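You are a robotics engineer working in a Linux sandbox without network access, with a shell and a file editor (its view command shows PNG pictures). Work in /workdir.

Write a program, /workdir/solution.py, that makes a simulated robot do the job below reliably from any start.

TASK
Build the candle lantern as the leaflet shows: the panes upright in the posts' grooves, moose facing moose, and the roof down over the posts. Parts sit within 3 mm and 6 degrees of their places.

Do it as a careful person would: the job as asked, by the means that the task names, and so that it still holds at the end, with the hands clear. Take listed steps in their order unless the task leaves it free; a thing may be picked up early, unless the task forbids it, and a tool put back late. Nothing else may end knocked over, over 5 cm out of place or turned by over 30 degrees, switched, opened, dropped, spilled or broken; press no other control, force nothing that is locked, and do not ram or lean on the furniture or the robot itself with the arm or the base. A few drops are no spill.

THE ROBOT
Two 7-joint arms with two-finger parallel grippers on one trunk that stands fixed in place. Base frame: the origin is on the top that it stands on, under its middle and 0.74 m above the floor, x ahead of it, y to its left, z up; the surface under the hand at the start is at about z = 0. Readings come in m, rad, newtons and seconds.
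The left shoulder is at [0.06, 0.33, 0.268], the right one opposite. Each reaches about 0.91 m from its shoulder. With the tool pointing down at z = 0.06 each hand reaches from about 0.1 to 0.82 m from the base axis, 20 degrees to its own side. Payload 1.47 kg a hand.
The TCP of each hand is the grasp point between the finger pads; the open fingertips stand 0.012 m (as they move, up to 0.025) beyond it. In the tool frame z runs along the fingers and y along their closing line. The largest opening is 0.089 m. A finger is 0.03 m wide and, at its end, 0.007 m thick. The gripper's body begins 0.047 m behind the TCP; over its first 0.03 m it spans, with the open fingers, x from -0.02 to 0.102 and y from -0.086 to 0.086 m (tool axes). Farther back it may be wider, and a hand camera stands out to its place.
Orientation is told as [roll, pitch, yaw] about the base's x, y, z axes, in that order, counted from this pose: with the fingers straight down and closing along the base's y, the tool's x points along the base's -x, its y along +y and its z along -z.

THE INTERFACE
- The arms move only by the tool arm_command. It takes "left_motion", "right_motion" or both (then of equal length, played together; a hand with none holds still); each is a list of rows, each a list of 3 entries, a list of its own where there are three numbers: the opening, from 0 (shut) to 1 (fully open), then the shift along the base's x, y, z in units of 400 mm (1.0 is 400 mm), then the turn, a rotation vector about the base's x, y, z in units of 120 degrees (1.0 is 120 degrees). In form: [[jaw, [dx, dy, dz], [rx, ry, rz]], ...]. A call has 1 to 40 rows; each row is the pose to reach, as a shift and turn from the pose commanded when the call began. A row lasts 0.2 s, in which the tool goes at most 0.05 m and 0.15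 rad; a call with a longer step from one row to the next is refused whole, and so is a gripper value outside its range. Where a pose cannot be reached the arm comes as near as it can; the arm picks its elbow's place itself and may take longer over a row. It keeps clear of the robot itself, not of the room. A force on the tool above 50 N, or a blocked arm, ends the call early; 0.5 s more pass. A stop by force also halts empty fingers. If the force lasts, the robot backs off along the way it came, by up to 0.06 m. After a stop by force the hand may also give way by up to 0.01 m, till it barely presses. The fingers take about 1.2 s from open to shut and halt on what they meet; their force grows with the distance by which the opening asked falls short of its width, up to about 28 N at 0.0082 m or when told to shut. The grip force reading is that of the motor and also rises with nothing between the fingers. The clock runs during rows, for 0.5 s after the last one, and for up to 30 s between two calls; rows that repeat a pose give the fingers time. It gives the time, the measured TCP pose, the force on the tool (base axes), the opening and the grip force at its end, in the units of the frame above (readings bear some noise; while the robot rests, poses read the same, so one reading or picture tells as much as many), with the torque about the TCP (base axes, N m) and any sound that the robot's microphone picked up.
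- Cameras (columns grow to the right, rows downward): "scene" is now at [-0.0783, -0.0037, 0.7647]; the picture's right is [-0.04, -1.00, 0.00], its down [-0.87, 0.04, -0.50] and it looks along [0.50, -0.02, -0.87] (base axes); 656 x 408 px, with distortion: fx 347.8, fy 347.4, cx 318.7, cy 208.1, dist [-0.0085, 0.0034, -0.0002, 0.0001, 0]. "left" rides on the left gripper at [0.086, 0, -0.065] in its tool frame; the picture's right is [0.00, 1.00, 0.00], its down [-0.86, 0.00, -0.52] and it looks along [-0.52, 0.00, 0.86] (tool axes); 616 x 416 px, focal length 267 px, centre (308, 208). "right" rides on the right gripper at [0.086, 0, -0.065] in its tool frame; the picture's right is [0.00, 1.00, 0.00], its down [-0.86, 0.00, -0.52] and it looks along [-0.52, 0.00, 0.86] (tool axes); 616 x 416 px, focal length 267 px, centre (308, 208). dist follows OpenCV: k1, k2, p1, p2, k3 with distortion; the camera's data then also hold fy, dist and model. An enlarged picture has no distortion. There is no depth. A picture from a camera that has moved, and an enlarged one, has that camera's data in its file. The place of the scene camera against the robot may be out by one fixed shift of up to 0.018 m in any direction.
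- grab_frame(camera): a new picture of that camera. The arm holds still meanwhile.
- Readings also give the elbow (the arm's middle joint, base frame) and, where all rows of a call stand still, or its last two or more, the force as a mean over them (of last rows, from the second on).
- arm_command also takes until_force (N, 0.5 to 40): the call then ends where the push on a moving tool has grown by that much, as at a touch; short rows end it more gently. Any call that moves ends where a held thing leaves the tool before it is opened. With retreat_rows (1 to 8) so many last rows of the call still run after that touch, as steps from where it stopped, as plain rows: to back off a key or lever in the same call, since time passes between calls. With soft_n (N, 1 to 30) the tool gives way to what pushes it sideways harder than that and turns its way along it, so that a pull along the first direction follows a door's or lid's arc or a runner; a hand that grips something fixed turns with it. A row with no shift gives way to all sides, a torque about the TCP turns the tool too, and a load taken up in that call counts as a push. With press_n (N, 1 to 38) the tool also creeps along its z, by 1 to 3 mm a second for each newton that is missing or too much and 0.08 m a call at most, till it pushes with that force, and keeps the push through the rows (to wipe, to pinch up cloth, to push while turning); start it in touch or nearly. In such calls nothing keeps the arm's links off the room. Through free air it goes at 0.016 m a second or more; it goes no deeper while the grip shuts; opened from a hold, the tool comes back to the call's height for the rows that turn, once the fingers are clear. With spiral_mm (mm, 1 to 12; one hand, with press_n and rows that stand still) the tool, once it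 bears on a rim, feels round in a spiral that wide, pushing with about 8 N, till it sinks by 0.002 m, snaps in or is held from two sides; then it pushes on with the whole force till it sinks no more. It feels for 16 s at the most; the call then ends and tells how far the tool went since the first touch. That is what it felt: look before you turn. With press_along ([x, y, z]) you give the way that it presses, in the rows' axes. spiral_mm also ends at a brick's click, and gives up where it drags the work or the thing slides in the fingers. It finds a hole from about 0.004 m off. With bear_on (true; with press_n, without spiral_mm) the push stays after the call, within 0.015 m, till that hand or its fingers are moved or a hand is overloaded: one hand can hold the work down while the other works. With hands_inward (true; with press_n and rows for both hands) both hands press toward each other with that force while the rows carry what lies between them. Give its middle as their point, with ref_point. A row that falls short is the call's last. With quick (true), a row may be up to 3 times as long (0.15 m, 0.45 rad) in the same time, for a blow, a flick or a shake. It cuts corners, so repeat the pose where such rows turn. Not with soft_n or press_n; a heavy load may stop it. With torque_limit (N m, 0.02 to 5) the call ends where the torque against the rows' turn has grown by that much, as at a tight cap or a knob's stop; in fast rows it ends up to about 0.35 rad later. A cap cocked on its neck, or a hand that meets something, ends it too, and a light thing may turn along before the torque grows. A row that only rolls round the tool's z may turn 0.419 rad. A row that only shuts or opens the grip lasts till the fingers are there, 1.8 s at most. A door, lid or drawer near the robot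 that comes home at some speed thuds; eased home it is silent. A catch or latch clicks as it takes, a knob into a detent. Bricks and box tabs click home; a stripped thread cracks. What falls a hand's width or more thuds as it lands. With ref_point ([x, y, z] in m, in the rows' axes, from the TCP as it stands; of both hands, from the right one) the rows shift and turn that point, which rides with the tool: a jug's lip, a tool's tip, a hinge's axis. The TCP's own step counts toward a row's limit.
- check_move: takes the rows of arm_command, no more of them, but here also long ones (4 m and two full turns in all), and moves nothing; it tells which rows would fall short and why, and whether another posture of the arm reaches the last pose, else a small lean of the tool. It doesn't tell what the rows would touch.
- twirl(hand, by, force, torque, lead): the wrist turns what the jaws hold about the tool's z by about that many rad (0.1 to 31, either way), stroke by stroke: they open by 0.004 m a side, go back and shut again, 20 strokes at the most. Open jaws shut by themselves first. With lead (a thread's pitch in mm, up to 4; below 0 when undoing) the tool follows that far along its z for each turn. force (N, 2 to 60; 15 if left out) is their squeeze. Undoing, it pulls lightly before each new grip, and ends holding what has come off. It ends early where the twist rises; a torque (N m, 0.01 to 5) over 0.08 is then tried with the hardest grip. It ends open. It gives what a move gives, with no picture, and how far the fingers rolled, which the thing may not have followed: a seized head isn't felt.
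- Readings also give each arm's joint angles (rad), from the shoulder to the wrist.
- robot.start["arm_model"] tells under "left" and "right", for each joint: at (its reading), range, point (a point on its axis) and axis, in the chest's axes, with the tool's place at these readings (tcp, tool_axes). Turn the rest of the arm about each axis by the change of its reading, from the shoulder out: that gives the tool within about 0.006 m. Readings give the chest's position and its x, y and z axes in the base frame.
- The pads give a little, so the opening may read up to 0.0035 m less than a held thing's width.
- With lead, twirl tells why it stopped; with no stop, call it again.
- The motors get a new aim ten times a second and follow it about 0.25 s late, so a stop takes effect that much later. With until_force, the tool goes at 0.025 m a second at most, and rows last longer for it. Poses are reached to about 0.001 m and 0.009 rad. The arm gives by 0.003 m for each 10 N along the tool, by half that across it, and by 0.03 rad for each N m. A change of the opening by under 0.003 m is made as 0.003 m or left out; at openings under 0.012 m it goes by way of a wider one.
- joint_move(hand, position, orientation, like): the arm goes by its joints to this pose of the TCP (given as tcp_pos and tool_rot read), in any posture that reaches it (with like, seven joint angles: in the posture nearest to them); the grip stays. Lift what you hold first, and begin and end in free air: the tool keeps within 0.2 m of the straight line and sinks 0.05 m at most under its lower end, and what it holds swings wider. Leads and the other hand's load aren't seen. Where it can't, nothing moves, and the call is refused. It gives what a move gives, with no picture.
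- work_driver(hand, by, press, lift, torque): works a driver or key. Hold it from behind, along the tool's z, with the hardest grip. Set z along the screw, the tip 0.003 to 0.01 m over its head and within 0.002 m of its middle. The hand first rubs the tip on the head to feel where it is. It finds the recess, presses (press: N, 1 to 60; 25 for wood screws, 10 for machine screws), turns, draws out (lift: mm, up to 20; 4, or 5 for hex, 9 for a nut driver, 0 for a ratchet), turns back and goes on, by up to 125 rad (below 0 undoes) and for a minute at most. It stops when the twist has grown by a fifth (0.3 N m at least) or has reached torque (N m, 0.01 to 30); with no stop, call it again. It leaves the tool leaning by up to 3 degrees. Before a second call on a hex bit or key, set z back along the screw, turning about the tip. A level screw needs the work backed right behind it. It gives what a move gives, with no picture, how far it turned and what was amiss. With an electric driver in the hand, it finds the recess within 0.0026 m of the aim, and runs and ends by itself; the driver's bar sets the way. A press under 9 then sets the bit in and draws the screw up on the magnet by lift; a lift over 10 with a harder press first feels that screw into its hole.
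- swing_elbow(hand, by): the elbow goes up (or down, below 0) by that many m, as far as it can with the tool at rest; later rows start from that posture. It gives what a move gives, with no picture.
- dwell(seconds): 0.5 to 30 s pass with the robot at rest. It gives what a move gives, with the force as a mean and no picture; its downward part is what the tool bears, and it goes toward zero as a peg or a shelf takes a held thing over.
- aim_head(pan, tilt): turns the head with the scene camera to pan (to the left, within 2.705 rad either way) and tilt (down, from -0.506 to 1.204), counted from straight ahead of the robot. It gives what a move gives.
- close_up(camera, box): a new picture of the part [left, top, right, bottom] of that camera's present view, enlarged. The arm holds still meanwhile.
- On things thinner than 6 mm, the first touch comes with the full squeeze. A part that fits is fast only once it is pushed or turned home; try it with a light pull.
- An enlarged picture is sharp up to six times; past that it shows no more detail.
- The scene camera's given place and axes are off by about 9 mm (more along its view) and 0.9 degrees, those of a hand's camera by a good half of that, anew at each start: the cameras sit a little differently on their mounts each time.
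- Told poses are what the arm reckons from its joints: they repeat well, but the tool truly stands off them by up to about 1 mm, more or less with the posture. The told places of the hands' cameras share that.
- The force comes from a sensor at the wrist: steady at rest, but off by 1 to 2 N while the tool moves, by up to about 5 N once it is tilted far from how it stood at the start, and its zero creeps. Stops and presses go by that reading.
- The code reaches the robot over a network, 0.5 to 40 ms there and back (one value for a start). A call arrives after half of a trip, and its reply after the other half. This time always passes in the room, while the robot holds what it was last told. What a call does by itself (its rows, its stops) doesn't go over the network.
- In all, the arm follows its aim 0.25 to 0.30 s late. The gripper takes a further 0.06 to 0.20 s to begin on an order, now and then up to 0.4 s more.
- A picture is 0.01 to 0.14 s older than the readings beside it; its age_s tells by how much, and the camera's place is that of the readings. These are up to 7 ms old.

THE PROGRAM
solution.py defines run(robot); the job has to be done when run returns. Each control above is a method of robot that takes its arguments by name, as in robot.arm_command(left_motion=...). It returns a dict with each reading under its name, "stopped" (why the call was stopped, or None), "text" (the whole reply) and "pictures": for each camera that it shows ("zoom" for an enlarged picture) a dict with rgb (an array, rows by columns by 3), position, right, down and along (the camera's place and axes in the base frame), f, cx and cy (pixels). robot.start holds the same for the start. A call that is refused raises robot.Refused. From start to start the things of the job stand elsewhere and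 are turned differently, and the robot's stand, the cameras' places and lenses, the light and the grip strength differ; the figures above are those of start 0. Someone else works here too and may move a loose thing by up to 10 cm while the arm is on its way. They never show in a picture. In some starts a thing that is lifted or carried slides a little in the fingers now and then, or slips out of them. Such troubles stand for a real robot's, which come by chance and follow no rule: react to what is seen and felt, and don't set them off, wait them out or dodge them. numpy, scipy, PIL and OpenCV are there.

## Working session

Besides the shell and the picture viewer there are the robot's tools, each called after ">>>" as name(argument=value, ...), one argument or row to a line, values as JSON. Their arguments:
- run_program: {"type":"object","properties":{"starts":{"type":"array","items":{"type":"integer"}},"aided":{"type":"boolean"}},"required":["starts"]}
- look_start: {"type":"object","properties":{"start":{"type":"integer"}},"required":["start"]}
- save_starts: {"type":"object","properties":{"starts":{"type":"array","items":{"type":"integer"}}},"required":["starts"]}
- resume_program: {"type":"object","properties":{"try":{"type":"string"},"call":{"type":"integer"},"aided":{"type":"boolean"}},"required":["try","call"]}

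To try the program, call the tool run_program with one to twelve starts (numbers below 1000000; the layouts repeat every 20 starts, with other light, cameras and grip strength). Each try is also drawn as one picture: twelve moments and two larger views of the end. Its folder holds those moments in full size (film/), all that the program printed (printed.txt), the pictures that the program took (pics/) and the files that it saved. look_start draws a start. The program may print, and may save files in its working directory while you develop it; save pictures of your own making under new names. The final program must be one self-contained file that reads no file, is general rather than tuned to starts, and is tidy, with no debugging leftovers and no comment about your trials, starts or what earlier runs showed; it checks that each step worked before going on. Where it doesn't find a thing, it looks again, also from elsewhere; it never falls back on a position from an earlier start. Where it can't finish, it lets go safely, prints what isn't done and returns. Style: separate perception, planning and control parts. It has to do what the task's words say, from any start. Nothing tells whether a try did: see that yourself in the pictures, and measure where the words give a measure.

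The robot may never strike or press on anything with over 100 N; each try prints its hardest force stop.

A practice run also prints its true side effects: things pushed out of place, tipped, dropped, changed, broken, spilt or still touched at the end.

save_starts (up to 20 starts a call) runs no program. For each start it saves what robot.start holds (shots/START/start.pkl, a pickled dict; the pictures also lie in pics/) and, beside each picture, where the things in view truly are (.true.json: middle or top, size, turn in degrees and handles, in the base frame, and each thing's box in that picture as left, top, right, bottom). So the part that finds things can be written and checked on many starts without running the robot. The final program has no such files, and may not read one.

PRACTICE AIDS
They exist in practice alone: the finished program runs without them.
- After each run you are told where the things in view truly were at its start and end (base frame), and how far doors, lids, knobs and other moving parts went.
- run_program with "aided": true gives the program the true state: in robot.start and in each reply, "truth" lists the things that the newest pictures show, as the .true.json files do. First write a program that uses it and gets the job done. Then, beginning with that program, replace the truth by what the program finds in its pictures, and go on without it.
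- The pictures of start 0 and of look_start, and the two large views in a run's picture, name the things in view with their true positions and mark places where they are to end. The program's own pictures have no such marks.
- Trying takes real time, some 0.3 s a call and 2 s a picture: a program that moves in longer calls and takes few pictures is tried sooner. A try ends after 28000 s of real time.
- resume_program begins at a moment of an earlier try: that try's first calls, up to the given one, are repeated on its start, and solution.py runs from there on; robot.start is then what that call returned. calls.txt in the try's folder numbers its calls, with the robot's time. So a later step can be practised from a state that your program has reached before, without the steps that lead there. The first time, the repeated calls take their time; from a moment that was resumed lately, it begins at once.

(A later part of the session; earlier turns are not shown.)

```bash
cd /workdir; cat dev/p3_percept.py
```

```text
# ======================================================================================
# Perception: things are spotted by their colours, then measured by their edges
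# ======================================================================================

BENCH_LOW, BENCH_HIGH = np.array([0.0, -0.46]), np.array([0.64, 0.46])
DIRECTIONS = 8


@dataclass
class Camera:
    """A pinhole camera.  The axes of its pose are the picture's right, down and along."""
    pose: np.ndarray
    f: float
    centre: np.ndarray
    size: np.ndarray

    @classmethod
    def of_picture(cls, picture):
        axes = np.array([picture["right"], picture["down"], picture["along"]]).T
        T = pose(picture["position"], Rotation.from_matrix(axes).as_rotvec())
        return cls(T, picture["f"], np.array([picture["cx"], picture["cy"]]) - 0.5,
                   np.array(picture["rgb"].shape[1::-1]))

    def at(self, T):
        return Camera(T, self.f, self.centre, self.size)

    @property
    def eye(self):
        return self.pose[:3, 3]

    def pixels(self, points):
        return self.flatten(apply(inverse(self.pose), points))

    def flatten(self, local):
        return self.centre + self.f * local[..., :2] / np.maximum(local[..., 2:], 0.005)

    def shows(self, pixels, border=0):
        return ((pixels >= border) & (pixels <= self.size - 1 - border)).all(axis=-1)

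    def box_round(self, points):
        """The box, of the picture's proportions, that holds these points."""
        pixels = np.clip(self.pixels(points) + 0.5, 0, self.size)
        low, high = pixels.min(axis=0), pixels.max(axis=0)
        half = self.size / 2 * np.clip(((high - low) / self.size).max(), 1 / 6, 1)
        middle = np.clip((low + high) / 2, half, self.size - half)
        return np.r_[np.maximum(middle - half, 0), np.minimum(middle + half, self.size)].tolist()


def ramp(values, zero, one):
    return np.clip((values - zero) / (one - zero), 0, 1)


def read_at(image, pixels):
    """The image's values at these pixels (rows, columns, 2); 0 outside."""
    pixels = np.clip(pixels, -9, 9999).astype(np.float32)
    return cv2.remap(image, pixels[..., 0], pixels[..., 1], cv2.INTER_LINEAR)


class View:
    """A picture with its camera, and the pose of the hand that carried the camera."""

    def __init__(self, rgb, camera, hand=None, opening=0.0):
        self.rgb, self.camera, self.hand = rgb.astype(np.float32), camera, hand
        self.opening = opening
        self.fingers = [] if hand is None else [solid.at(hand) for solid in hand_solids(opening)[:2]]
        self.widened = {}

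    @cached_property
    def colours(self):
        """How much each pixel has of each colour, with the bench top as the white balance."""
        logs = np.log(cv2.GaussianBlur(self.rgb, (0, 0), 0.8) + 4)
        red, warm = logs[..., 0] - logs[..., 1], logs[..., 1] - logs[..., 2]
        light = logs[..., :2].mean(axis=-1)
        bench = self.camera.pixels(patch(0.24, 0, 0.4, count=80) + (0.28, 0, 0))
        bench = bench[self.camera.shows(bench)].astype(int)
        at = (bench[:, 1], bench[:, 0]) if len(bench) > 50 else ...
        red, warm = red - np.median(red[at]) + 0.30, warm - np.median(warm[at]) + 0.27
        light = light - np.median(light[at])
        maps = {
            "yellow": ramp(warm, 0.6, 0.85) * ramp(red, 0.33, 0.25) * ramp(red, 0.0, 0.07),
            "orange": ramp(warm, 0.62, 0.8) * ramp(red, 0.27, 0.35) * ramp(red - warm, -0.15, -0.3),
            "green": ramp(red, 0.14, 0.04) * ramp(warm, 0.2, 0.32),
            "copper": (ramp(red, 0.39, 0.48) * ramp(red - warm, -0.4, -0.25)
                       * ramp(light, -0.75, -0.5)),
            "dark": ramp(light, -0.25, -0.6),
            "brown": ramp(light, -0.15, -0.45) * ramp(red, 0.32, 0.42),
            "pale": (ramp(warm, 0.33, 0.43) * ramp(warm, 0.85, 0.7) * ramp(red, 0.45, 0.38)
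                     * ramp(red, 0.15, 0.22) * ramp(light, -0.35, -0.1)),
            "white": ramp(np.abs(red) + np.abs(warm), 0.32, 0.2) * ramp(light, -0.1, 0.1),
        }
        maps["print"] = np.maximum(maps["orange"], maps["green"])
        return {name: values.astype(np.float32) for name, values in maps.items()}

    def colour_at(self, name, points):
        return read_at(self.colours[name], self.camera.pixels(points)[None]).mean()

    @cached_property
    def edge_maps(self):
        """For each direction, how surely an edge that faces that way runs through each pixel."""
        logs = cv2.GaussianBlur(np.log(self.rgb + 12), (0, 0), 1.0)
        across, down = (cv2.Sobel(logs, -1, *order) / 8 for order in ((1, 0), (0, 1)))
        xx, yy, xy = ((a * b).sum(axis=-1) for a, b in ((across,) * 2, (down,) * 2, (across, down)))
        faint = max(0.015, 3 * np.sqrt(np.median(xx + yy)))
        maps = []
        for twice in np.arange(DIRECTIONS) * 2 * np.pi / DIRECTIONS:
            strength = np.sqrt(np.maximum((xx - yy) * np.cos(twice) + 2 * xy * np.sin(twice), 0))
            maps.append((strength / (strength + faint)).astype(np.float32))
        return maps

    def edges_within(self, reach):
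        """The edge maps, with each edge spread this many pixels to its sides."""
        reach = int(round(reach))
        if reach not in self.widened:
            disc = cv2.getStructuringElement(cv2.MORPH_ELLIPSE, (2 * reach + 1,) * 2)
            self.widened[reach] = np.array([cv2.GaussianBlur(cv2.dilate(m, disc), (0, 0), 0.5 + reach / 2)
                                            for m in self.edge_maps])
        return self.widened[reach]

    def nearest_edges(self, pixels, normals, reach):
        """How far along its normal each pixel is from an edge, and whether there is one."""
        steps = np.arange(-reach - 3, reach + 3.01, 0.5)
        tangents = normals[:, ::-1] * (1, -1)
        line = pixels[:, None] + steps[:, None] * normals[:, None]
        profile = np.mean([read_at(self.rgb, line + k * tangents[:, None]) for k in range(-3, 4)], axis=0)
        profile /= profile.mean(axis=1, keepdims=True) + 12
        slope = 2 * np.linalg.norm(ndimage.gaussian_filter1d(profile, 1.6, axis=1, order=1), axis=2)
        before, here, after = slope[:, :-2], slope[:, 1:-1], slope[:, 2:]
        steps = steps[1:-1]
        faint = max(0.012, 2.5 * np.percentile(slope, 25))
        peaks = (here > before) & (here >= after) & (here > faint) & (np.abs(steps) <= reach)
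        best = np.argmax(peaks * here * np.exp(-(steps / reach) ** 2), axis=1)
        before, here, after, found = (a[np.arange(len(best)), best] for a in (before, here, after, peaks))
        fraction = 0.5 * (before - after) / np.minimum(before - 2 * here + after, -1e-9)
        return steps[best] + 0.5 * np.clip(fraction, -0.5, 0.5), found


def spot(view, shape, low, high, yaws=None, count=4):
    """The likeliest places of an upright shape within a part of the bench, by colour."""
    cell = 0.003
    if yaws is None:
        yaws = np.arange(0, shape.period, 0.08) if shape.period else [0.0]
    rim = int(max(np.hypot(*points[:, :2].T).max() for _, _, points in shape.colours) / cell) + 2
    nx, ny = ((np.asarray(high) - low) / cell).astype(int) + 1
    xs, ys = np.meshgrid(low[0] + cell * np.arange(-rim, nx + rim),
                         low[1] + cell * np.arange(-rim, ny + rim), indexing="ij")
    layers = {}
    scores = np.zeros((len(yaws), nx, ny), np.float32)
    for colour, weight, points in shape.colours:
        for point in points:
            key = colour, round(point[2], 3)
            if key not in layers:
                plane = np.stack([xs, ys, np.full_like(xs, point[2])], axis=-1)
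                layers[key] = read_at(view.colours[colour], view.camera.pixels(plane))
            turned = complex(*point[:2]) * np.exp(1j * np.asarray(yaws)) / cell
            for score, i, j in zip(scores, rim + np.rint(turned.real).astype(int),
                                   rim + np.rint(turned.imag).astype(int)):
                score += weight / len(points) * layers[key][i:i + nx, j:j + ny]
    best = scores.max(axis=0) / sum(weight for _, weight, _ in shape.colours if weight > 0)
    places = []
    for _ in range(count):
        i, j = np.unravel_index(best.argmax(), best.shape)
        yaw = yaws[scores[:, i, j].argmax()]
        places.append((float(best[i, j]), upright(low[0] + cell * i, low[1] + cell * j, 0, yaw)))
        best[max(0, i - 8):i + 9, max(0, j - 8):j + 9] = -9
    return places


def visible_edges(camera, shape, T, blockers, most=320):
    """Points on the shape's edges that the camera sees, in its own frame, with their normals in
    the picture."""
    eye = apply(inverse(T), camera.eye)
    lines = shape.outline(eye)
    ends = camera.pixels(apply(T, lines))
    lengths = np.minimum(np.linalg.norm(ends[:, 1] - ends[:, 0], axis=1), 900)
    counts = np.where(lengths > 2.5, np.maximum(np.rint(lengths / 7), 1), 0).astype(int)
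    which = np.repeat(np.arange(len(lines)), counts)
    share = (np.arange(len(which)) - np.repeat(np.cumsum(counts) - counts, counts) + 0.5) / counts[which]
    points = lines[which, 0] + share[:, None] * (lines[which, 1] - lines[which, 0])
    normals = unit(ends[which, 1] - ends[which, 0])[:, ::-1] * (1, -1)
    seen = camera.shows(camera.pixels(apply(T, points)), border=7)
    for solid in shape.solids:
        seen[seen] = ~solid.hides(eye, points[seen], -0.00005)
    for solid in blockers:
        seen[seen] = ~solid.hides(camera.eye, apply(T, points[seen]), 0.0005)
    kept = np.flatnonzero(seen)
    if len(kept) > most:
        kept = kept[np.linspace(0, len(kept) - 1, most).astype(int)]
    return points[kept], normals[kept]


@dataclass
class Fit:
    pose: np.ndarray
    support: float   # the share of the visible edges that were found where the pose puts them


class EdgeFit:
    """Lays a shape's edges on those of a picture.

    The pose may differ from the guess by `spread`: three shifts and three turns in the axes of
    `frame`, which is the guess itself unless given.
    """

    def __init__(self, view, shape, guess, spread, blockers=(), frame=None):
        self.view, self.shape, self.blockers = view, shape, blockers
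        self.spread = np.asarray(spread, float)
        self.free = np.flatnonzero(self.spread)
        self.frame = guess if frame is None else frame
        self.inner = inverse(self.frame) @ guess

    def pose_at(self, x):
        return self.frame @ pose(x[:3], x[3:]) @ self.inner

    def edges_at(self, x, most=320):
        return visible_edges(self.view.camera, self.shape, self.pose_at(x), self.blockers, most)

    @cached_property
    def expected(self):
        """How many edge points are in sight at the guess."""
        return len(self.edges_at(np.zeros(6))[0])

    def pixels_at(self, trials, points):
        """The points' pixels under each of many trial poses."""
        to_camera = inverse(self.view.camera.pose) @ self.frame
        turns = to_camera[:3, :3] @ Rotation.from_rotvec(trials[:, 3:]).as_matrix()
        local = apply(self.inner, points) @ turns.transpose(0, 2, 1)
        return self.view.camera.flatten(local + apply(to_camera, trials[:, :3])[:, None])

    def slopes_at(self, x, points, normals):
        """The points' pixels, and how fast each free number moves them along their normals."""
        pixels = self.pixels_at(x + np.vstack([np.zeros(6), 1e-5 * np.eye(6)[self.free]]), points)
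        return pixels[0], ((pixels[1:] - pixels[0]) * normals).sum(axis=-1).T / 1e-5

    def scores(self, trials, points, normals, reach):
        maps = self.view.edges_within(reach)
        facing = np.rint(np.arctan2(normals[:, 1], normals[:, 0]) / np.pi * DIRECTIONS).astype(int)
        out = []
        for batch in np.array_split(trials, len(trials) // 2000 + 1):
            pixels = np.rint(self.pixels_at(batch, points)).astype(int)
            inside = np.clip(pixels, 0, self.view.camera.size - 1)
            strength = maps[facing % DIRECTIONS, inside[..., 1], inside[..., 0]]
            out.append(np.where((inside == pixels).all(axis=-1), strength, 0.3).mean(axis=1))
        return np.concatenate(out)

    def search(self):
        """The few best poses of a grid over the spread, followed into ever finer grids."""
        points, normals = self.edges_at(np.zeros(6), most=150)
        if len(points) < 8:
            return []
        per_pixel = np.zeros(6)
        speed = np.percentile(np.abs(self.slopes_at(np.zeros(6), points, normals)[1]), 90, axis=0)
        per_pixel[self.free] = 1 / np.maximum(speed, 1e-6)
        extent = self.spread / np.maximum(per_pixel, 1e-12)
        pitch = 3.0
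        while np.prod(2 * np.floor(extent / pitch + 0.5) + 1) > 16000:
            pitch *= 1.15
        axes = [np.arange(-n, n + 1) for n in np.floor(extent / pitch + 0.5)]
        trials = np.array(list(itertools.product(*axes))) * pitch * per_pixel
        while True:
            order = np.argsort(-self.scores(trials, points, normals, pitch / 2))
            leaders = trials[order[:1]]
            for trial in trials[order[1:400]]:
                apart = np.abs(leaders - trial)[:, self.free] / per_pixel[self.free]
                if len(leaders) < 10 and apart.max(axis=1).min() > 1.2 * max(pitch, 3):
                    leaders = np.vstack([leaders, trial])
            if pitch < 2:
                return leaders[:4]
            pitch /= 2
            around = np.array(list(itertools.product(*[(-1, 0, 1) if e > pitch else (0,) for e in extent])))
            trials = (leaders[:, None] + around * pitch * per_pixel).reshape(-1, 6)

    def refine(self, x):
        """Least squares on the distances to the nearest edges, held loosely to the guess."""
        x, prior = x.copy(), 2 / self.spread[self.free]
        for reach in (3.0, 2.0, 1.5):
            points, normals = self.edges_at(x)
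            if len(points) < 8:
                return Fit(self.pose_at(x), 0.0)
            pixels, slopes = self.slopes_at(x, points, normals)
            offsets, found = self.view.nearest_edges(pixels, normals, reach)
            step = np.zeros(len(self.free))
            for _ in range(5):
                weights = found / (1 + ((offsets - slopes @ step) / (0.35 * reach)) ** 2) / 2
                step = np.linalg.solve(slopes.T @ (weights[:, None] * slopes) + np.diag(prior ** 2),
                                       slopes.T @ (weights * offsets) - prior ** 2 * x[self.free])
            x[self.free] += step
        agreeing = np.sum(found & (np.abs(offsets - slopes @ step) < 1.2))
        return Fit(self.pose_at(x), agreeing / max(len(points), 0.9 * self.expected))

    def best(self):
        fits = [self.refine(x) for x in self.search()] or [Fit(self.pose_at(np.zeros(6)), 0.0)]
        return max(fits, key=lambda fit: fit.support)


def on_bench(shift, turn):
    """The spread of a thing that stands upright at a known height."""
    return shift, shift, 0, 0, 0, turn


def line_of_sight(camera, point):
    """A frame at the point whose z points at the camera and whose x points right in the picture."""
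    z = unit(camera.eye - point)
    x = unit(np.cross(z, np.cross(camera.pose[:3, 0], z)))
    T = pose(point)
    T[:3, :3] = np.array([x, np.cross(z, x), z]).T
    return T


def base_in_camera(view, guess, shift, depth, blockers):
    """The base's pose in the camera's frame, fitted without trust in the camera's place."""
    frame = line_of_sight(view.camera, apply(guess, (0, 0, BASE_TOP)))
    fit = EdgeFit(view, BASE, guess, (shift, shift, depth, 0.03, 0.03, 0.06), blockers, frame).best()
    return Fit(inverse(view.camera.pose) @ fit.pose, fit.support)


def groove_turn(view, T, blockers):
    """The pose of a post turned so that its grooves face +x and +y, and how clear that is."""
    groove = Shape("groove", groove_edges()[:3], PLAIN_POST.solids)
    strengths = []
    for turn in quarter_turns():
        fit = EdgeFit(view, groove, T @ turn, np.zeros(6), blockers)
        points, normals = fit.edges_at(np.zeros(6))
        strengths.append(fit.scores(np.zeros((1, 6)), points, normals, 1)[0] if len(points) else np.nan)
    pairs = np.array(strengths) + np.roll(strengths, -1)
    if np.isnan(pairs).any():
        return T, 0.0
    order = np.argsort(-pairs)
    return T @ quarter_turns()[order[0]], float(pairs[order[0]] - pairs[order[1]])


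def mooseness(view, T):
    """Above 0 where the pane's sky is the moose pane's orange, below 0 where it is green."""
    sky = apply(T, ANY_PANE.colours[0][2])
    return view.colour_at("orange", sky) - view.colour_at("green", sky)


def calibrate_mount(sightings, mount):
    """The camera's pose on the hand that best explains the base as seen from several hand poses.

    Each sighting is the hand's pose and the base's pose in the camera's frame.  Returns the mount,
    the base's pose, and how far each sighting disagrees.
    """
    marks = np.vstack([square(POST_SPACING, BASE_TOP), square(BASE_HALF, BASE_TOP)])
    first = sightings[0][0] @ mount @ sightings[0][1]

    def unpack(x):
        return mount @ pose(x[:3], x[3:6]), upright(*(first[:2, 3] + x[6:8]), 0, yaw_of(first) + x[8])

    def errors(x):
        camera, base = unpack(x)
        out = []
        for hand, seen in sightings:
            expected, measured = apply(inverse(hand @ camera) @ base, marks), apply(seen, marks)
            out.append((unit(expected) - unit(measured)) * np.linalg.norm(measured, axis=1, keepdims=True))
        return np.array(out)

    def residuals(x):
        return np.r_[errors(x).ravel() / (0.5 * MM), x[:3] / (6 * MM), x[3:6] / 0.012]

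    x = least_squares(residuals, np.zeros(9), x_scale=0.001, loss="soft_l1").x
    return *unpack(x), np.linalg.norm(errors(x), axis=2).mean(axis=1)
```

```bash
cd /workdir; cat dev/p3b_bench.py dev/p4_plan.py
```

```text
GOOD_FIT = 0.55


class Bench:
    """What is known of the things on the bench, and how pictures renew it."""

    def __init__(self):
        self.fixtures = [Thing(MAST, np.eye(4)), Thing(NEIGHBOUR, np.eye(4))]
        self.base = self.leaflet = None
        self.racks, self.parts = [], []

    def things(self, but=()):
        known = self.fixtures + [self.base, self.leaflet] + self.racks + self.parts
        return [thing for thing in known if thing is not None and thing not in but]

    def standing_in(self, holder):
        return [part for part in self.parts if part.holder is holder]

    def blockers(self, view, thing, but=()):
        """The bodies that may hide parts of the thing."""
        near = [other for other in self.things(but=[thing, *but, *self.fixtures])
                if distance(other.pose, thing.pose) < 0.35]
        return view.fingers + [solid for other in near for solid in other.solids()]

    def whole(self, thing):
        """The shape of a thing with all that stands in it."""
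        members = [(part.shape, part.place) for part in self.standing_in(thing)]
        if not members:
            return thing.shape
        return joined(thing.shape.name, [(thing.shape, np.eye(4))] + members, thing.shape.period)

    def pick_out(self, view, shape, low, high, yaws=None):
        """The best place of the shape that is on the bench, not in the leaflet's pictures."""
        fits = []
        for score, place in spot(view, shape, low, high, yaws):
            printed = self.leaflet and self.leaflet.solids()[0].gap(place[:3, 3] + 0.01 * UP) < 0
            if score > 0.4 and not printed:
                fit = EdgeFit(view, shape, place, on_bench(0.008, 0.12 if shape.period else 0),
                              view.fingers).best()
                fits.append((score + fit.support / 2, fit))
        return max(fits, key=lambda pair: pair[0])[1] if fits else None

    def discover(self, view):
        """Finds everything in a picture of the whole bench.  Returns the names of what it lacks."""
        post_rack, pane_rack = Thing(POST_RACK, np.eye(4)), Thing(PANE_RACK, np.eye(4))
        candle, roof = Thing(CANDLE, np.eye(4)), Thing(ROOF, np.eye(4))
        panes = [Thing(ANY_PANE, slot, pane_rack) for slot in PANE_SLOTS]
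        self.base, self.leaflet, self.racks = Thing(BASE, np.eye(4)), None, [post_rack, pane_rack]
        self.parts = [candle, roof] + [Thing(PLAIN_POST, hole, post_rack) for hole in POST_HOLES] + panes
        fit = self.pick_out(view, LEAFLET, (0.35, -0.3), (0.7, 0.3), np.arange(-0.5, 0.51, 0.025))
        self.leaflet = Thing(LEAFLET, fit.pose) if fit else None
        lacking = []
        for thing in (self.base, post_rack, pane_rack, candle, roof):
            fit = self.pick_out(view, self.whole(thing), BENCH_LOW, BENCH_HIGH)
            if fit is None or fit.support < 0.45:
                lacking.append(thing.shape.name)
            else:
                thing.place = fit.pose
        panes.sort(key=lambda pane: mooseness(view, pane.pose))
        for pane, shape in zip(panes, (PINE, PINE, MOOSE, MOOSE)):
            pane.shape = shape
        return lacking

    def follow(self, view, thing, reach=0.13, least=GOOD_FIT):
        """Finds an upright thing again that may have been moved.  Returns whether it did."""
        middle = thing.pose[:2, 3]
        yaws = yaw_of(thing.pose) + np.arange(-0.8, 0.81, 0.08) if thing.shape.period else None
        fit = self.pick_out(view, self.whole(thing), middle - reach, middle + reach, yaws)
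        if fit is None or fit.support < least:
            return False
        thing.place = fit.pose
        return True

    def measure(self, view, thing, spread, frame=None):
        """Renews the thing's pose from a close view.  Returns whether the thing was there."""
        fit = EdgeFit(view, thing.shape, thing.pose, spread, self.blockers(view, thing), frame).best()
        if fit.support < GOOD_FIT:
            return False
        thing.put(fit.pose, thing.holder)
        return True

    def measure_lantern(self, view, slack):
        """Renews the base's pose from the edges of the base and of the posts in it."""
        posts = [part for part in self.standing_in(self.base) if part.shape is POST]
        shape = joined("lantern", [(BASE, np.eye(4))] + [(POST, post.place) for post in posts])
        blockers = self.blockers(view, self.base, but=posts)
        fit = EdgeFit(view, shape, self.base.pose, on_bench(slack, 0.05), blockers).best()
        if fit.support >= GOOD_FIT:
            self.base.place = fit.pose
        return fit.support >= GOOD_FIT

    def measure_standing(self, view, thing, slack):
        """Measures a thing that stands on the bench, or one in a block together with the block."""
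        root = thing.holder or thing
        if not self.measure(view, root, on_bench(slack, 0.08 if root.shape.period else 0)):
            return False
        if thing.shape in (MOOSE, PINE):
            in_slot = thing.pose @ pose((0, 0, 0.009))
            if not self.measure(view, thing, (0.005, 0.0005, 0, 0.06, 0, 0.02), in_slot):
                return False
            return (mooseness(view, thing.pose) > 0) == (thing.shape is MOOSE)
        if thing.shape in (POST, PLAIN_POST):
            if not self.measure(view, thing, on_bench(0.002, 0.05)):
                return False
            turned, clearness = groove_turn(view, thing.pose, self.blockers(view, thing))
            if clearness < 0.2:
                return False
            thing.shape = POST
            thing.put(turned, thing.holder)
        return True


# ======================================================================================
# Planning: which hand takes which part how, and which way it goes
# ======================================================================================

SHOULDERS = {"left": np.array([0.06, 0.33]), "right": np.array([0.06, -0.33])}
PARKED = {"left": upright(0.24, 0.54, 0.40, 2.2), "right": upright(0.24, -0.54, 0.40, -2.2)}
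HOVER = 0.195      # with the TCP this high, the fingers pass over everything that stands


@dataclass
class Handling:
    """How a kind of part is taken."""
    height: float      # of the TCP above the part's foot
    width: float       # between the pads
    opening: float     # on the way down and after letting go
    turns: tuple       # the yaws that the hand may have against the part


ROUND = tuple(np.arange(24) * np.pi / 12)
SQUARE = tuple(np.arange(4) * QUARTER)
HANDLING = {
    CANDLE: Handling(0.052, 0.036, 0.058, ROUND),
    POST: Handling(0.112, 0.020, 0.040, SQUARE),
    MOOSE: Handling(0.100, 0.003, 0.024, SQUARE[::2]),
    ROOF: Handling(0.066, 0.037, 0.060, SQUARE),
}
HANDLING[PLAIN_POST], HANDLING[PINE] = HANDLING[POST], HANDLING[MOOSE]


def bearing(side, point):
    dx, dy = point[:2] - SHOULDERS[side]
    return np.arctan2(dy, dx)


def wrist_angle(side, hand):
    """The wrist's roll for a hand that points down; its stops are at 0 and at a full turn."""
    return (yaw_of(hand) - bearing(side, hand[:3, 3])) % (2 * np.pi)


def strain(side, hand):
    """How awkward a pose is for an arm: below 1 it is easy, at infinity out of reach."""
    radius = np.linalg.norm(hand[:2, 3] - SHOULDERS[side])
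    roll = abs(wrist_angle(side, hand) - np.pi)
    if not 0.16 < radius < 0.78 or roll > np.pi - 0.3:
        return np.inf
    return (0.05 * roll + 2 * ramp(roll, np.pi - 0.8, np.pi - 0.3) + 4 * ramp(radius, 0.25, 0.16)
            + 2 * ramp(radius, 0.5, 0.78))


def clearance(hand, opening, things, load=()):
    """The least room between the things and the hand with the points of its load."""
    corners = apply(hand, np.vstack(hand_bodies(opening) + list(load)))
    room = 0.1
    for thing in things:
        points = apply(inverse(hand) @ thing.pose, thing.shape.skeleton)
        room = min([room] + [solid.gap(points).min() for solid in hand_solids(opening)]
                   + [solid.gap(corners).min() for solid in thing.solids()])
    return room


def cost_of(side, hand, opening, things):
    cost = strain(side, hand)
    if np.isfinite(cost):
        room = clearance(hand, opening, things)
        cost += np.inf if room < 0.003 else 6 * ramp(room, 0.025, 0.003) ** 2
    return cost


def straight(start, goal, step, turn_step=0.12):
    """Poses at even steps along the straight way, without the start."""
    turn = np.linalg.norm(turn_between(start, goal))
    count = max(1, int(np.ceil(distance(start, goal) / step)), int(np.ceil(turn / turn_step)))
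    return [blend(start, goal, (k + 1) / count) for k in range(count)]


def crossing(side, start, roll, goal, step=0.035, turn_step=0.125):
    """Poses on the way to the goal that go round the shoulder and the mast, and roll the wrist
    from its present angle within its range."""
    leans = [upright(0, 0, 0, -yaw_of(T)) @ T for T in (start, goal)]
    fine = []
    for share in np.linspace(0, 1, 61):
        point = start[:3, 3] + share * (goal[:3, 3] - start[:3, 3])
        for centre, keep in ((SHOULDERS[side], 0.24), (np.zeros(2), 0.22)):
            ends = [min(keep, np.linalg.norm(T[:2, 3] - centre)) for T in (start, goal)]
            keep = np.interp(share, (0, 0.3, 0.7, 1), (ends[0], keep, keep, ends[1]))
            keep = min(keep, max(ends) + distance(start, goal) / 4)
            away = point[:2] - centre
            point[:2] = centre + unit(away) * max(keep, np.linalg.norm(away))
        yaw = bearing(side, point) + roll + share * (wrist_angle(side, goal) - roll)
        T = upright(0, 0, 0, yaw) @ blend(*leans, share)
        T[:3, 3] = point
        fine.append(T)
    lengths = np.cumsum([0] + [max(distance(a, b) / step, np.linalg.norm(turn_between(a, b)) / turn_step, 1e-9)
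                               for a, b in zip(fine, fine[1:])])
    marks = np.interp(np.linspace(0, lengths[-1], int(lengths[-1]) + 2)[1:], lengths, np.arange(61))
    return [blend(fine[min(int(m), 59)], fine[min(int(m), 59) + 1], m - min(int(m), 59)) for m in marks]


def safe_height(way, least, opening, things, load):
    """The lowest height at which the hand and its load clear the things all along the way."""
    height = least
    for hand in way[::2] + way[-1:]:
        while height < 0.42 and clearance(at_height(hand, height), opening, things, load) < 0.012:
            height += 0.01
    return height


def grasp_pose(part, turn):
    """The upright hand's pose for taking a part that stands."""
    foot = apply(part.pose, (0, 0, 0.009))
    height = part.pose[2, 3] + HANDLING[part.shape].height
    return upright(foot[0], foot[1], height, yaw_of(part.pose) + turn)


def like_poses(shape, T):
    """The poses in which the shape is the same as in this one."""
    turns = np.arange(0, 2 * np.pi - 1e-6, shape.period) if shape.period else ROUND
    return [T @ upright(0, 0, 0, turn) for turn in turns]


@dataclass
class Plan:
    cost: float
    side: str
    part: Thing
    pick: np.ndarray     # the hand's pose when it takes the part
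    seat: np.ndarray     # the part's final pose on the base
    put: np.ndarray      # the hand's pose when it lets go


def plans_for(bench, parts, seats, sides):
    """The ways to bring one of these parts to one of these seats, the easiest first."""
    plans = []
    for side, part in itertools.product(sides, parts):
        handling, others = HANDLING[part.shape], bench.things(but=[part])
        puts = {}
        for turn in handling.turns:
            pick = grasp_pose(part, turn)
            cost = cost_of(side, pick, handling.opening, others)
            if not np.isfinite(cost):
                continue
            for number, seat in enumerate(seats):
                for like in like_poses(part.shape, seat):
                    put = bench.base.pose @ like @ upright(0, 0, handling.height, turn)
                    key = number, round(yaw_of(put), 2)
                    if key not in puts:
                        puts[key] = cost_of(side, put, handling.opening, others)
                    roll = abs(wrist_angle(side, pick) - wrist_angle(side, put))
                    plans.append(Plan(cost + puts[key] + 0.05 * roll + 0.5 * sides.index(side),
                                      side, part, pick, like, put))
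    return sorted((plan for plan in plans if np.isfinite(plan.cost)), key=lambda plan: plan.cost)


def vantages(side, thing, yaw):
    """Hand poses from which to measure a thing, the handiest first.  A pane is seen from aside."""
    views = []
    for turn, back, height in itertools.product(np.arange(-6, 6) * np.pi / 6, (0.02, 0.07), (0.2, 0.26)):
        hand = upright(*thing.pose[:2, 3], height, yaw + turn) @ pose((-back, 0, 0))
        if thing.shape in (MOOSE, PINE):
            outward = thing.pose[:3, 1] * np.sign(thing.pose[:3, 1] @ (thing.pose - thing.holder.pose)[:3, 3])
            hand = shifted(hand, 0.06 * outward * (1, 1, 0))
            if abs(apply(inverse(thing.pose) @ hand, CAMERA_MOUNT[:3, 3])[1]) < 0.04:
                continue
        views.append((strain(side, hand) + 0.5 * abs(turn) + back + height, hand))
    return [hand for cost, hand in sorted(views, key=lambda view: view[0]) if np.isfinite(cost)]


def calibration_poses(side, base):
    """Hand poses that show the base from near and far, from all round and off the middle."""
    poses = []
    stances = ((0.36, 0.03, 0.08), (HOVER, 0.0, -0.06), (0.36, 0.03, -0.08), (HOVER, 0.0, 0.06), (HOVER, 0.02, 0))
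    for roll, (height, back, aside) in zip(np.linspace(1.0, 2 * np.pi - 1.0, 5), stances):
        choices = []
        for turn, more, flip in itertools.product(np.arange(-3, 4) * 0.25, (0, 0.03, 0.06), (1, 0, -1)):
            hand = upright(*base[:2, 3], height, bearing(side, base[:3, 3]) + roll + turn)
            hand = hand @ pose((-back - more, flip * aside, 0))
            by_mast = np.linalg.norm(apply(hand, (-0.04, 0, 0))[:2]) < 0.2
            choices.append((strain(side, hand) + abs(turn) + 8 * more + 0.3 * (1 - flip) + 5 * by_mast, hand))
        cost, hand = min(choices, key=lambda choice: choice[0])
        if cost < 4:
            poses.append(hand)
    return poses


def pane_entry(mouth):
    """The poses that lead a pane into two grooves, one corner first.

    The grooves are barely wider apart than the pane, but a post gives way a little at its top.  So
    the tilted pane's low corner enters with room to spare, leans on its groove, and thereby makes
    room for the other one.  `mouth` is the pane's pose with its foot level with the posts' tops.
    """
    def tilted(inset, height, tilt):
        corner = pose((inset + GROOVE_FLOOR - POST_SPACING, 0, height), (0, -tilt, 0))
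        return mouth @ corner @ pose((PANE_HALF, 0, 0))

    return [tilted(0.003, 0.003, 0.11), tilted(0.003, -0.005, 0.11), tilted(-0.0006, -0.005, 0.11),
            tilted(-0.0010, -0.005, 0.0), tilted(0.0005, -0.012, 0.0)]
```

```bash
cd /workdir; cat dev/p5_control.py dev/p6_job.py
```

```text
# ======================================================================================
# Control: the arms and the cameras
# ======================================================================================

SHIFT_UNIT, TURN_UNIT, MOST_ROWS = 0.4, np.radians(120), 40
NO_SHAPE = Shape("hand", np.zeros((0, 2, 3)), [])


class Setback(Exception):
    """A step did not work; the job takes stock and tries again."""


class Arm:
    """One arm with its gripper and its camera."""

    def __init__(self, robot, side, bench):
        self.robot, self.side, self.bench = robot, side, bench
        self.hand = Thing(NO_SHAPE, np.eye(4))
        self.load = None
        self.note(robot.start)
        self.aim, self.opening = self.hand.pose, min(self.width, FULL_OPENING)
        self.lens = Camera.of_picture(robot.start["pictures"][side])
        self.mount = CAMERA_MOUNT

    def note(self, reply):
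        turn = Rotation.from_euler("xyz", reply[f"{self.side}_tool_rot"]).as_rotvec()
        self.hand.place = pose(reply[f"{self.side}_tcp_pos"], turn)
        self.width = reply[f"{self.side}_grip_width"]
        self.joints = reply[f"{self.side}_joint angles"]

    @property
    def roll(self):
        """The wrist's angle, which the elbow may carry a little beyond the usual range."""
        by_joint = np.pi + (self.joints[6] if self.side == "left" else -self.joints[6])
        return by_joint + wrap(wrist_angle(self.side, self.aim) - by_joint)

    def rows(self, poses):
        rows, last = [], np.zeros(3)
        for T in poses:
            turn = turn_between(self.aim, T)
            turn = min((turn + k * 2 * np.pi * unit(turn) for k in (-1, 0, 1)),
                       key=lambda other: np.linalg.norm(other - last))
            shift = T[:3, 3] - self.aim[:3, 3]
            rows.append([self.opening / FULL_OPENING, (shift / SHIFT_UNIT).tolist(), (turn / TURN_UNIT).tolist()])
            last = turn
        return rows

    def can_follow(self, poses):
        try:
            return "fall short" not in self.robot.check_move(**{f"{self.side}_motion": self.rows(poses)})["text"]
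        except self.robot.Refused:
            return False

    def follow(self, poses, guard=None):
        """Goes through the poses.  Returns False if a touch of `guard` newtons ended that early."""
        options = {"until_force": guard} if guard else {}
        for first in range(0, len(poses), MOST_ROWS):
            piece = poses[first:first + MOST_ROWS]
            reply = self.robot.arm_command(**{f"{self.side}_motion": self.rows(piece)}, **options)
            self.note(reply)
            astray = (reply["stopped"] or distance(piece[-1], self.hand.pose) > 2 * MM
                      or np.linalg.norm(turn_between(piece[-1], self.hand.pose)) > 0.012)
            self.aim = blend(piece[-1], self.hand.pose, 1.0 if astray else 0.2)
            if self.load and self.width < HANDLING[self.load.shape].width / 2:
                lost, self.load = self.load, None
                lost.put(lost.pose)
                raise Setback(f"the {lost.shape.name} slipped out of the fingers")
            if reply["stopped"]:
                if guard:
                    return False
                raise Setback(f"the {self.side} arm was stopped: {reply['stopped']}")
        return True

    def go(self, goal, step=0.035, turn_step=0.12, guard=None):
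        return self.follow(straight(self.aim, goal, step, turn_step), guard)

    def settle(self, goal, within=0.7 * MM):
        """Goes to the goal and takes out what the arm's friction leaves of the way."""
        self.go(goal, step=0.015)
        for _ in range(2):
            miss = (goal - self.hand.pose)[:3, 3] * (1, 1, 0)
            if np.linalg.norm(miss) < within:
                break
            self.follow([shifted(self.aim, miss)] * 2)

    def travel(self, goal):
        """Goes up, across above everything, and down to the goal."""
        load = [apply(self.load.place, self.load.shape.skeleton[::3])] if self.load else []
        things = self.bench.things(but=[self.load] + self.bench.fixtures[:1])
        least = max(HOVER, POST_TOP + 0.012 - load[0][:, 2].min()) if load else HOVER
        way = crossing(self.side, self.aim, self.roll, goal)
        height = safe_height(way, least, round(self.width, 3), things, load)
        if self.aim[2, 3] < height - 2 * MM:
            self.go(at_height(self.aim, height))
        self.follow(crossing(self.side, self.aim, self.roll, at_height(goal, max(height, goal[2, 3]))))
        if distance(self.aim, goal) > 2 * MM:
            if np.linalg.norm((self.aim - goal)[:2, 3]) > 0.01:
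                raise Setback(f"the {self.side} arm fell short")
            self.go(goal, step=0.025)

    def park(self):
        if distance(self.aim, PARKED[self.side]) > 0.02:
            self.travel(PARKED[self.side])

    def set_opening(self, opening):
        self.opening = opening
        self.follow([self.aim] * 2)

    def look(self, points):
        """An enlarged picture of these points."""
        box = self.lens.at(self.hand.pose @ self.mount).box_round(points)
        picture = self.robot.close_up(camera=self.side, box=box)["pictures"]["zoom"]
        camera = Camera.of_picture(picture)
        hand = camera.pose @ inverse(CAMERA_MOUNT)
        hand[:3, 3] = self.hand.pose[:3, 3]
        self.hand.place = hand
        return View(picture["rgb"], camera.at(hand @ self.mount), hand, round(self.width, 3))

    def look_at(self, *things, margin=0.012):
        points = np.vstack([thing.points()[::2] for thing in things])
        return self.look(np.vstack([points + shift for shift in square(margin, 0)]))


class Head:
    """The scene camera, which stays aimed at the bench."""

    def __init__(self, robot):
        self.robot = robot
        self.correction = np.eye(4)
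        self.lens = None

    def aim(self, pan, tilt):
        self.robot.aim_head(pan=pan, tilt=tilt)
        self.lens = Camera.of_picture(self.robot.grab_frame(camera="scene")["pictures"]["scene"])

    def look(self, points):
        box = self.lens.at(self.lens.pose @ self.correction).box_round(points)
        picture = self.robot.close_up(camera="scene", box=box)["pictures"]["zoom"]
        camera = Camera.of_picture(picture)
        return View(picture["rgb"], camera.at(camera.pose @ self.correction))

    def look_at_bench(self):
        return self.look([(x, y, z) for x, z in ((-0.03, 0), (0.62, 0.14)) for y in (-0.46, 0.46)])


# ======================================================================================
# The job
# ======================================================================================

class Job:
    def __init__(self, robot):
        self.robot, self.bench, self.head = robot, Bench(), Head(robot)
        self.arms = {side: Arm(robot, side, self.bench) for side in SHOULDERS}
        self.busy = "left"

    def use(self, side):
        """The arm of this side, once the other one is out of its way."""
        for other, arm in self.arms.items():
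            if other != side:
                arm.park()
        self.busy = side
        return self.arms[side]

    # ---- getting to know the bench ----

    def survey(self):
        for arm in self.arms.values():
            arm.park()
        for pan, tilt in ((0, 1.1), (0.15, 1.0), (-0.15, 1.2)):
            self.head.aim(pan, tilt)
            view = self.head.look_at_bench()
            lacking = self.bench.discover(view)
            if not lacking:
                return view
        raise Setback("not found: " + ", ".join(lacking))

    def calibrate(self, arm, slack):
        """Learns where the hand's camera sits from pictures of the base, and measures the base."""
        base, views, sightings = self.bench.base, [], []
        for hand in calibration_poses(arm.side, base.pose):
            arm.travel(hand)
            view = arm.look_at(base, margin=0.02 if sightings else slack + 0.02)
            if not sightings and not self.bench.follow(view, base, slack + 0.015, least=0.3):
                continue
            fit = base_in_camera(view, base.pose, 0.014, 0.014, self.bench.blockers(view, base))
            if fit.support > GOOD_FIT:
                views.append(view)
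                sightings.append((view.hand, fit.pose))
                arm.mount, base.place, _ = calibrate_mount(sightings, CAMERA_MOUNT)
        if len(views) < 3:
            raise Setback("the base is not where it was seen")
        sightings = []
        for view in views:
            view.camera = view.camera.at(view.hand @ arm.mount)
            fit = base_in_camera(view, base.pose, 0.002, 0.003, self.bench.blockers(view, base))
            sightings.append((view.hand, fit.pose))
        arm.mount, base.place, errors = calibrate_mount(sightings, CAMERA_MOUNT)
        if errors.max() > 1.0 * MM:
            raise Setback("the pictures of the base disagree")

    def prepare(self):
        overview = self.survey()
        base = self.bench.base
        close = self.head.look(apply(base.pose, square(BASE_HALF + 0.02, 0.01)))
        seen = base_in_camera(close, base.pose, 0.008, 0.04, self.bench.blockers(close, base))
        self.calibrate(self.use("right"), 0.04)
        if seen.support > GOOD_FIT:
            camera = base.pose @ inverse(seen.pose)
            self.head.correction = inverse(self.head.lens.pose) @ camera
            measured = base.place
            if self.bench.discover(View(overview.rgb, overview.camera.at(camera))):
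                raise Setback("the bench looks different")
            self.bench.base.place = measured
        self.calibrate(self.use("left"), 0.01)

    def take_stock(self):
        for arm in self.arms.values():
            arm.park()
        view = self.head.look_at_bench()
        for thing in [self.bench.base] + self.bench.racks + self.bench.standing_in(None):
            self.bench.follow(view, thing)

    # ---- taking a part ----

    def choose(self, parts, seats, sides):
        """The easiest plan that the robot confirms it can reach."""
        plans, refused = plans_for(self.bench, parts, seats, sides), []
        for plan in plans:
            if sum(other.side == plan.side for other in refused) >= 8:
                continue
            arm = self.use(plan.side)
            above = [at_height(T, 0.26) for T in (plan.pick, plan.put)]
            way = crossing(plan.side, arm.aim, arm.roll, above[0], 0.15, 0.7) + [plan.pick, above[0]]
            way += crossing(plan.side, above[0], wrist_angle(plan.side, above[0]), above[1], 0.15, 0.7)
            if arm.can_follow(way + [plan.put]):
                return plan
            refused.append(plan)
        raise Setback(f"no way to reach the {parts[0].shape.name}")

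    def sight(self, arm, part, yaw):
        """Measures a part from close by, if need be from a second side."""
        choices = vantages(arm.side, part, yaw)
        others = [hand for hand in choices if abs(wrap(yaw_of(hand) - yaw_of(choices[0]))) > 0.9]
        for hand in choices[:1] + others[:1]:
            arm.travel(hand)
            if self.bench.measure_standing(arm.look_at(part, part.holder or part, margin=0.02), part, 0.012):
                return
        raise Setback(f"the {part.shape.name} is not where it was seen")

    def pick(self, arm, part, hand):
        handling = HANDLING[part.shape]
        arm.opening = handling.opening
        arm.travel(at_height(hand, HOVER))
        arm.go(shifted(hand, (0, 0, 0.055)))
        arrived = arm.go(hand, step=0.005, guard=6)
        if not (arrived and self.bench.measure(arm.look_at(part), part, on_bench(0.003, 0.03))):
            raise Setback(f"the {part.shape.name} is not between the fingers")
        arm.set_opening(0.0)
        if abs(arm.width - handling.width) > min(0.004, handling.width / 2):
            arm.set_opening(handling.opening)
            raise Setback(f"the fingers missed the {part.shape.name}")
        in_hand = inverse(arm.hand.pose) @ part.pose
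        turn = yaw_of(in_hand)
        if part.shape not in (CANDLE, ROOF):
            turn -= wrap(turn, QUARTER)
        if part.shape in (MOOSE, PINE):
            turn = 0.0
        part.place, part.holder = upright(in_hand[0, 3], 0, in_hand[2, 3], turn), arm.hand
        arm.load = part
        arm.go(shifted(arm.aim, (0, 0, 0.025)), step=0.006)

    # ---- fitting it ----

    def measure_load(self, arm):
        part = arm.load
        seen = Thing(PANE_END, part.place, arm.hand) if part.shape in (MOOSE, PINE) else part
        view = arm.look_at(seen, margin=0.012)
        for spread in ((0.002, 0.0015, 0.002, 0.012, 0.012, 0.02), (0.012, 0.0015, 0.015, 0.012, 0.15, 0.02)):
            fit = EdgeFit(view, seen.shape, part.pose, spread, view.fingers, view.hand).best()
            if fit.support > 0.65:
                break
        if fit.support < GOOD_FIT:
            raise Setback(f"the {part.shape.name} is not as it was in the fingers")
        part.put(fit.pose, arm.hand)

    def measure_seat(self, arm, posts):
        """Measures the lantern, and returns the middle between the tops of these posts."""
        base = self.bench.base
        view = arm.look_at(base, *posts)
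        if not self.bench.measure_lantern(view, 0.006):
            raise Setback("the base is not where it was seen")
        tops = []
        for post in posts:
            fit = EdgeFit(view, POST, post.pose, (0, 0, 0, 0.02, 0.02, 0.03), self.bench.blockers(view, post),
                          post.pose @ pose((0, 0, TENON))).best()
            tops.append(apply(fit.pose if fit.support > GOOD_FIT else post.pose, (0, 0, POST_LENGTH)))
        return np.mean(tops, axis=0) if posts else None

    def posts_near(self, seat, reach):
        return [part for part in self.bench.standing_in(self.bench.base)
                if part.shape is POST and np.linalg.norm((part.place - seat)[:2, 3]) < reach]

    def insert(self, arm, seat):
        """Brings the held part down into its seat.  Returns whether it got there."""
        part, base = arm.load, self.bench.base
        is_pane = part.shape in (MOOSE, PINE)
        posts = self.posts_near(seat, 0.05) if is_pane else []
        mouth = {CANDLE: CUP_TOP, POST: BASE_TOP}.get(part.shape, POST_TOP)

        def holding(T):
            return T @ inverse(part.place)

        hover = holding(at_height(base.pose @ seat, mouth + 0.028))
        arm.travel(hover @ pose((0.035, 0, 0)) if part.shape is ROOF else hover)
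        self.measure_load(arm)
        between_tops = self.measure_seat(arm, posts)
        goal = base.pose @ seat
        entry = at_height(goal, mouth)
        if is_pane:
            entry[:2, 3] = between_tops[:2]
            way = pane_entry(entry)
        else:
            way = [shifted(entry, (0, 0, 0.004)), shifted(entry, (0, 0, -0.005))]
        if part.shape is ROOF:
            arm.go(holding(shifted(entry, (0, 0, 0.018))), step=0.02)
        arm.settle(holding(way[0]))
        if all(arm.go(holding(T), 0.0015, 0.015, guard=6) for T in way[1:]):
            above = shifted(holding(goal), (0, 0, 0.004))
            poses = straight(arm.aim, above, 0.005) if above[2, 3] < arm.aim[2, 3] else [arm.aim]
            arm.follow(poses + straight(poses[-1], shifted(above, (0, 0, -0.007)), 0.001), guard=6)
        if part.pose[2, 3] - goal[2, 3] < 0.003:
            return True
        arm.go(at_height(arm.aim, hover[2, 3]), step=0.008)
        return False

    def let_go(self, arm, seat):
        part, arm.load = arm.load, None
        part.place, part.holder = seat, self.bench.base
        arm.set_opening(HANDLING[part.shape].opening)
        arm.go(shifted(arm.aim, (0, 0, 0.04)), step=0.012)

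    def check_seated(self, arm, part, seat):
        base = self.bench.base
        hand = at_height(arm.aim, max(HOVER, arm.aim[2, 3]))
        aside = hand @ pose((-0.03, 0, 0))
        if part.shape in (MOOSE, PINE):
            aside = shifted(aside, 1.2 * (part.pose - base.pose)[:3, 3] * (1, 1, 0))
        if part.shape is ROOF:
            aside = shifted(hand @ pose((-0.06, 0, 0)), (0, 0, 0.05))
        arm.travel(aside if np.isfinite(strain(arm.side, aside)) else hand)
        view = arm.look_at(part, base)
        self.bench.measure_lantern(view, 0.006)
        if not self.bench.measure(view, part, (0.002, 0.002, 0, 0.02, 0.02, 0.04 if part.shape.period else 0)):
            raise Setback(f"the {part.shape.name} is not in its seat")
        part.place = seat

    def fit_one(self, shapes, seats):
        parts = [part for part in self.bench.parts if part.shape in shapes and part.holder is not self.bench.base]
        sides = sorted(SHOULDERS, key=lambda side: side != self.busy)
        plan = self.choose(parts, seats, sides)
        arm, part = self.use(plan.side), plan.part
        arm.opening = HANDLING[part.shape].opening
        self.sight(arm, part, yaw_of(plan.pick))
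        plan = self.choose([part], seats, sorted(SHOULDERS, key=lambda side: side != self.busy))
        arm = self.use(plan.side)
        self.pick(arm, part, plan.pick)
        seat = min(like_poses(part.shape, plan.seat),
                   key=lambda like: abs(wrap(yaw_of(self.bench.base.pose @ like @ inverse(part.place)) - yaw_of(plan.put))))
        if not any(self.insert(arm, seat) for _ in range(4)):
            raise Setback(f"the {part.shape.name} does not go in")
        self.let_go(arm, seat)
        self.check_seated(arm, part, seat)

    def next_step(self):
        """The kinds of part and the free seats of the leaflet's next step, or None at the end."""
        seated = self.bench.standing_in(self.bench.base)

        def free(seats):
            return [seat for seat in seats if all(distance(seat, part.place) > 0.01 for part in seated)]

        moose = [part for part in seated if part.shape is MOOSE]
        facing = [seat for seat in PANE_SEATS if all(not 0.01 < distance(seat, pane.place) < 0.08 for pane in moose)]
        steps = (((CANDLE,), [CANDLE_SEAT]), ((POST, PLAIN_POST), POST_SEATS), ((MOOSE,), facing),
                 ((PINE,), PANE_SEATS), ((ROOF,), [ROOF_SEAT]))
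        return next(((shapes, free(seats)) for shapes, seats in steps if free(seats)), None)

    def run(self):
        self.prepare()
        setbacks = 0
        while self.next_step() and setbacks < 3:
            try:
                self.fit_one(*self.next_step())
            except Setback as setback:
                print("setback:", setback)
                setbacks += 1
                if any(arm.load for arm in self.arms.values()):
                    break
                self.take_stock()
        for arm in self.arms.values():
            arm.park()


def run(robot):
    Job(robot).run()
```

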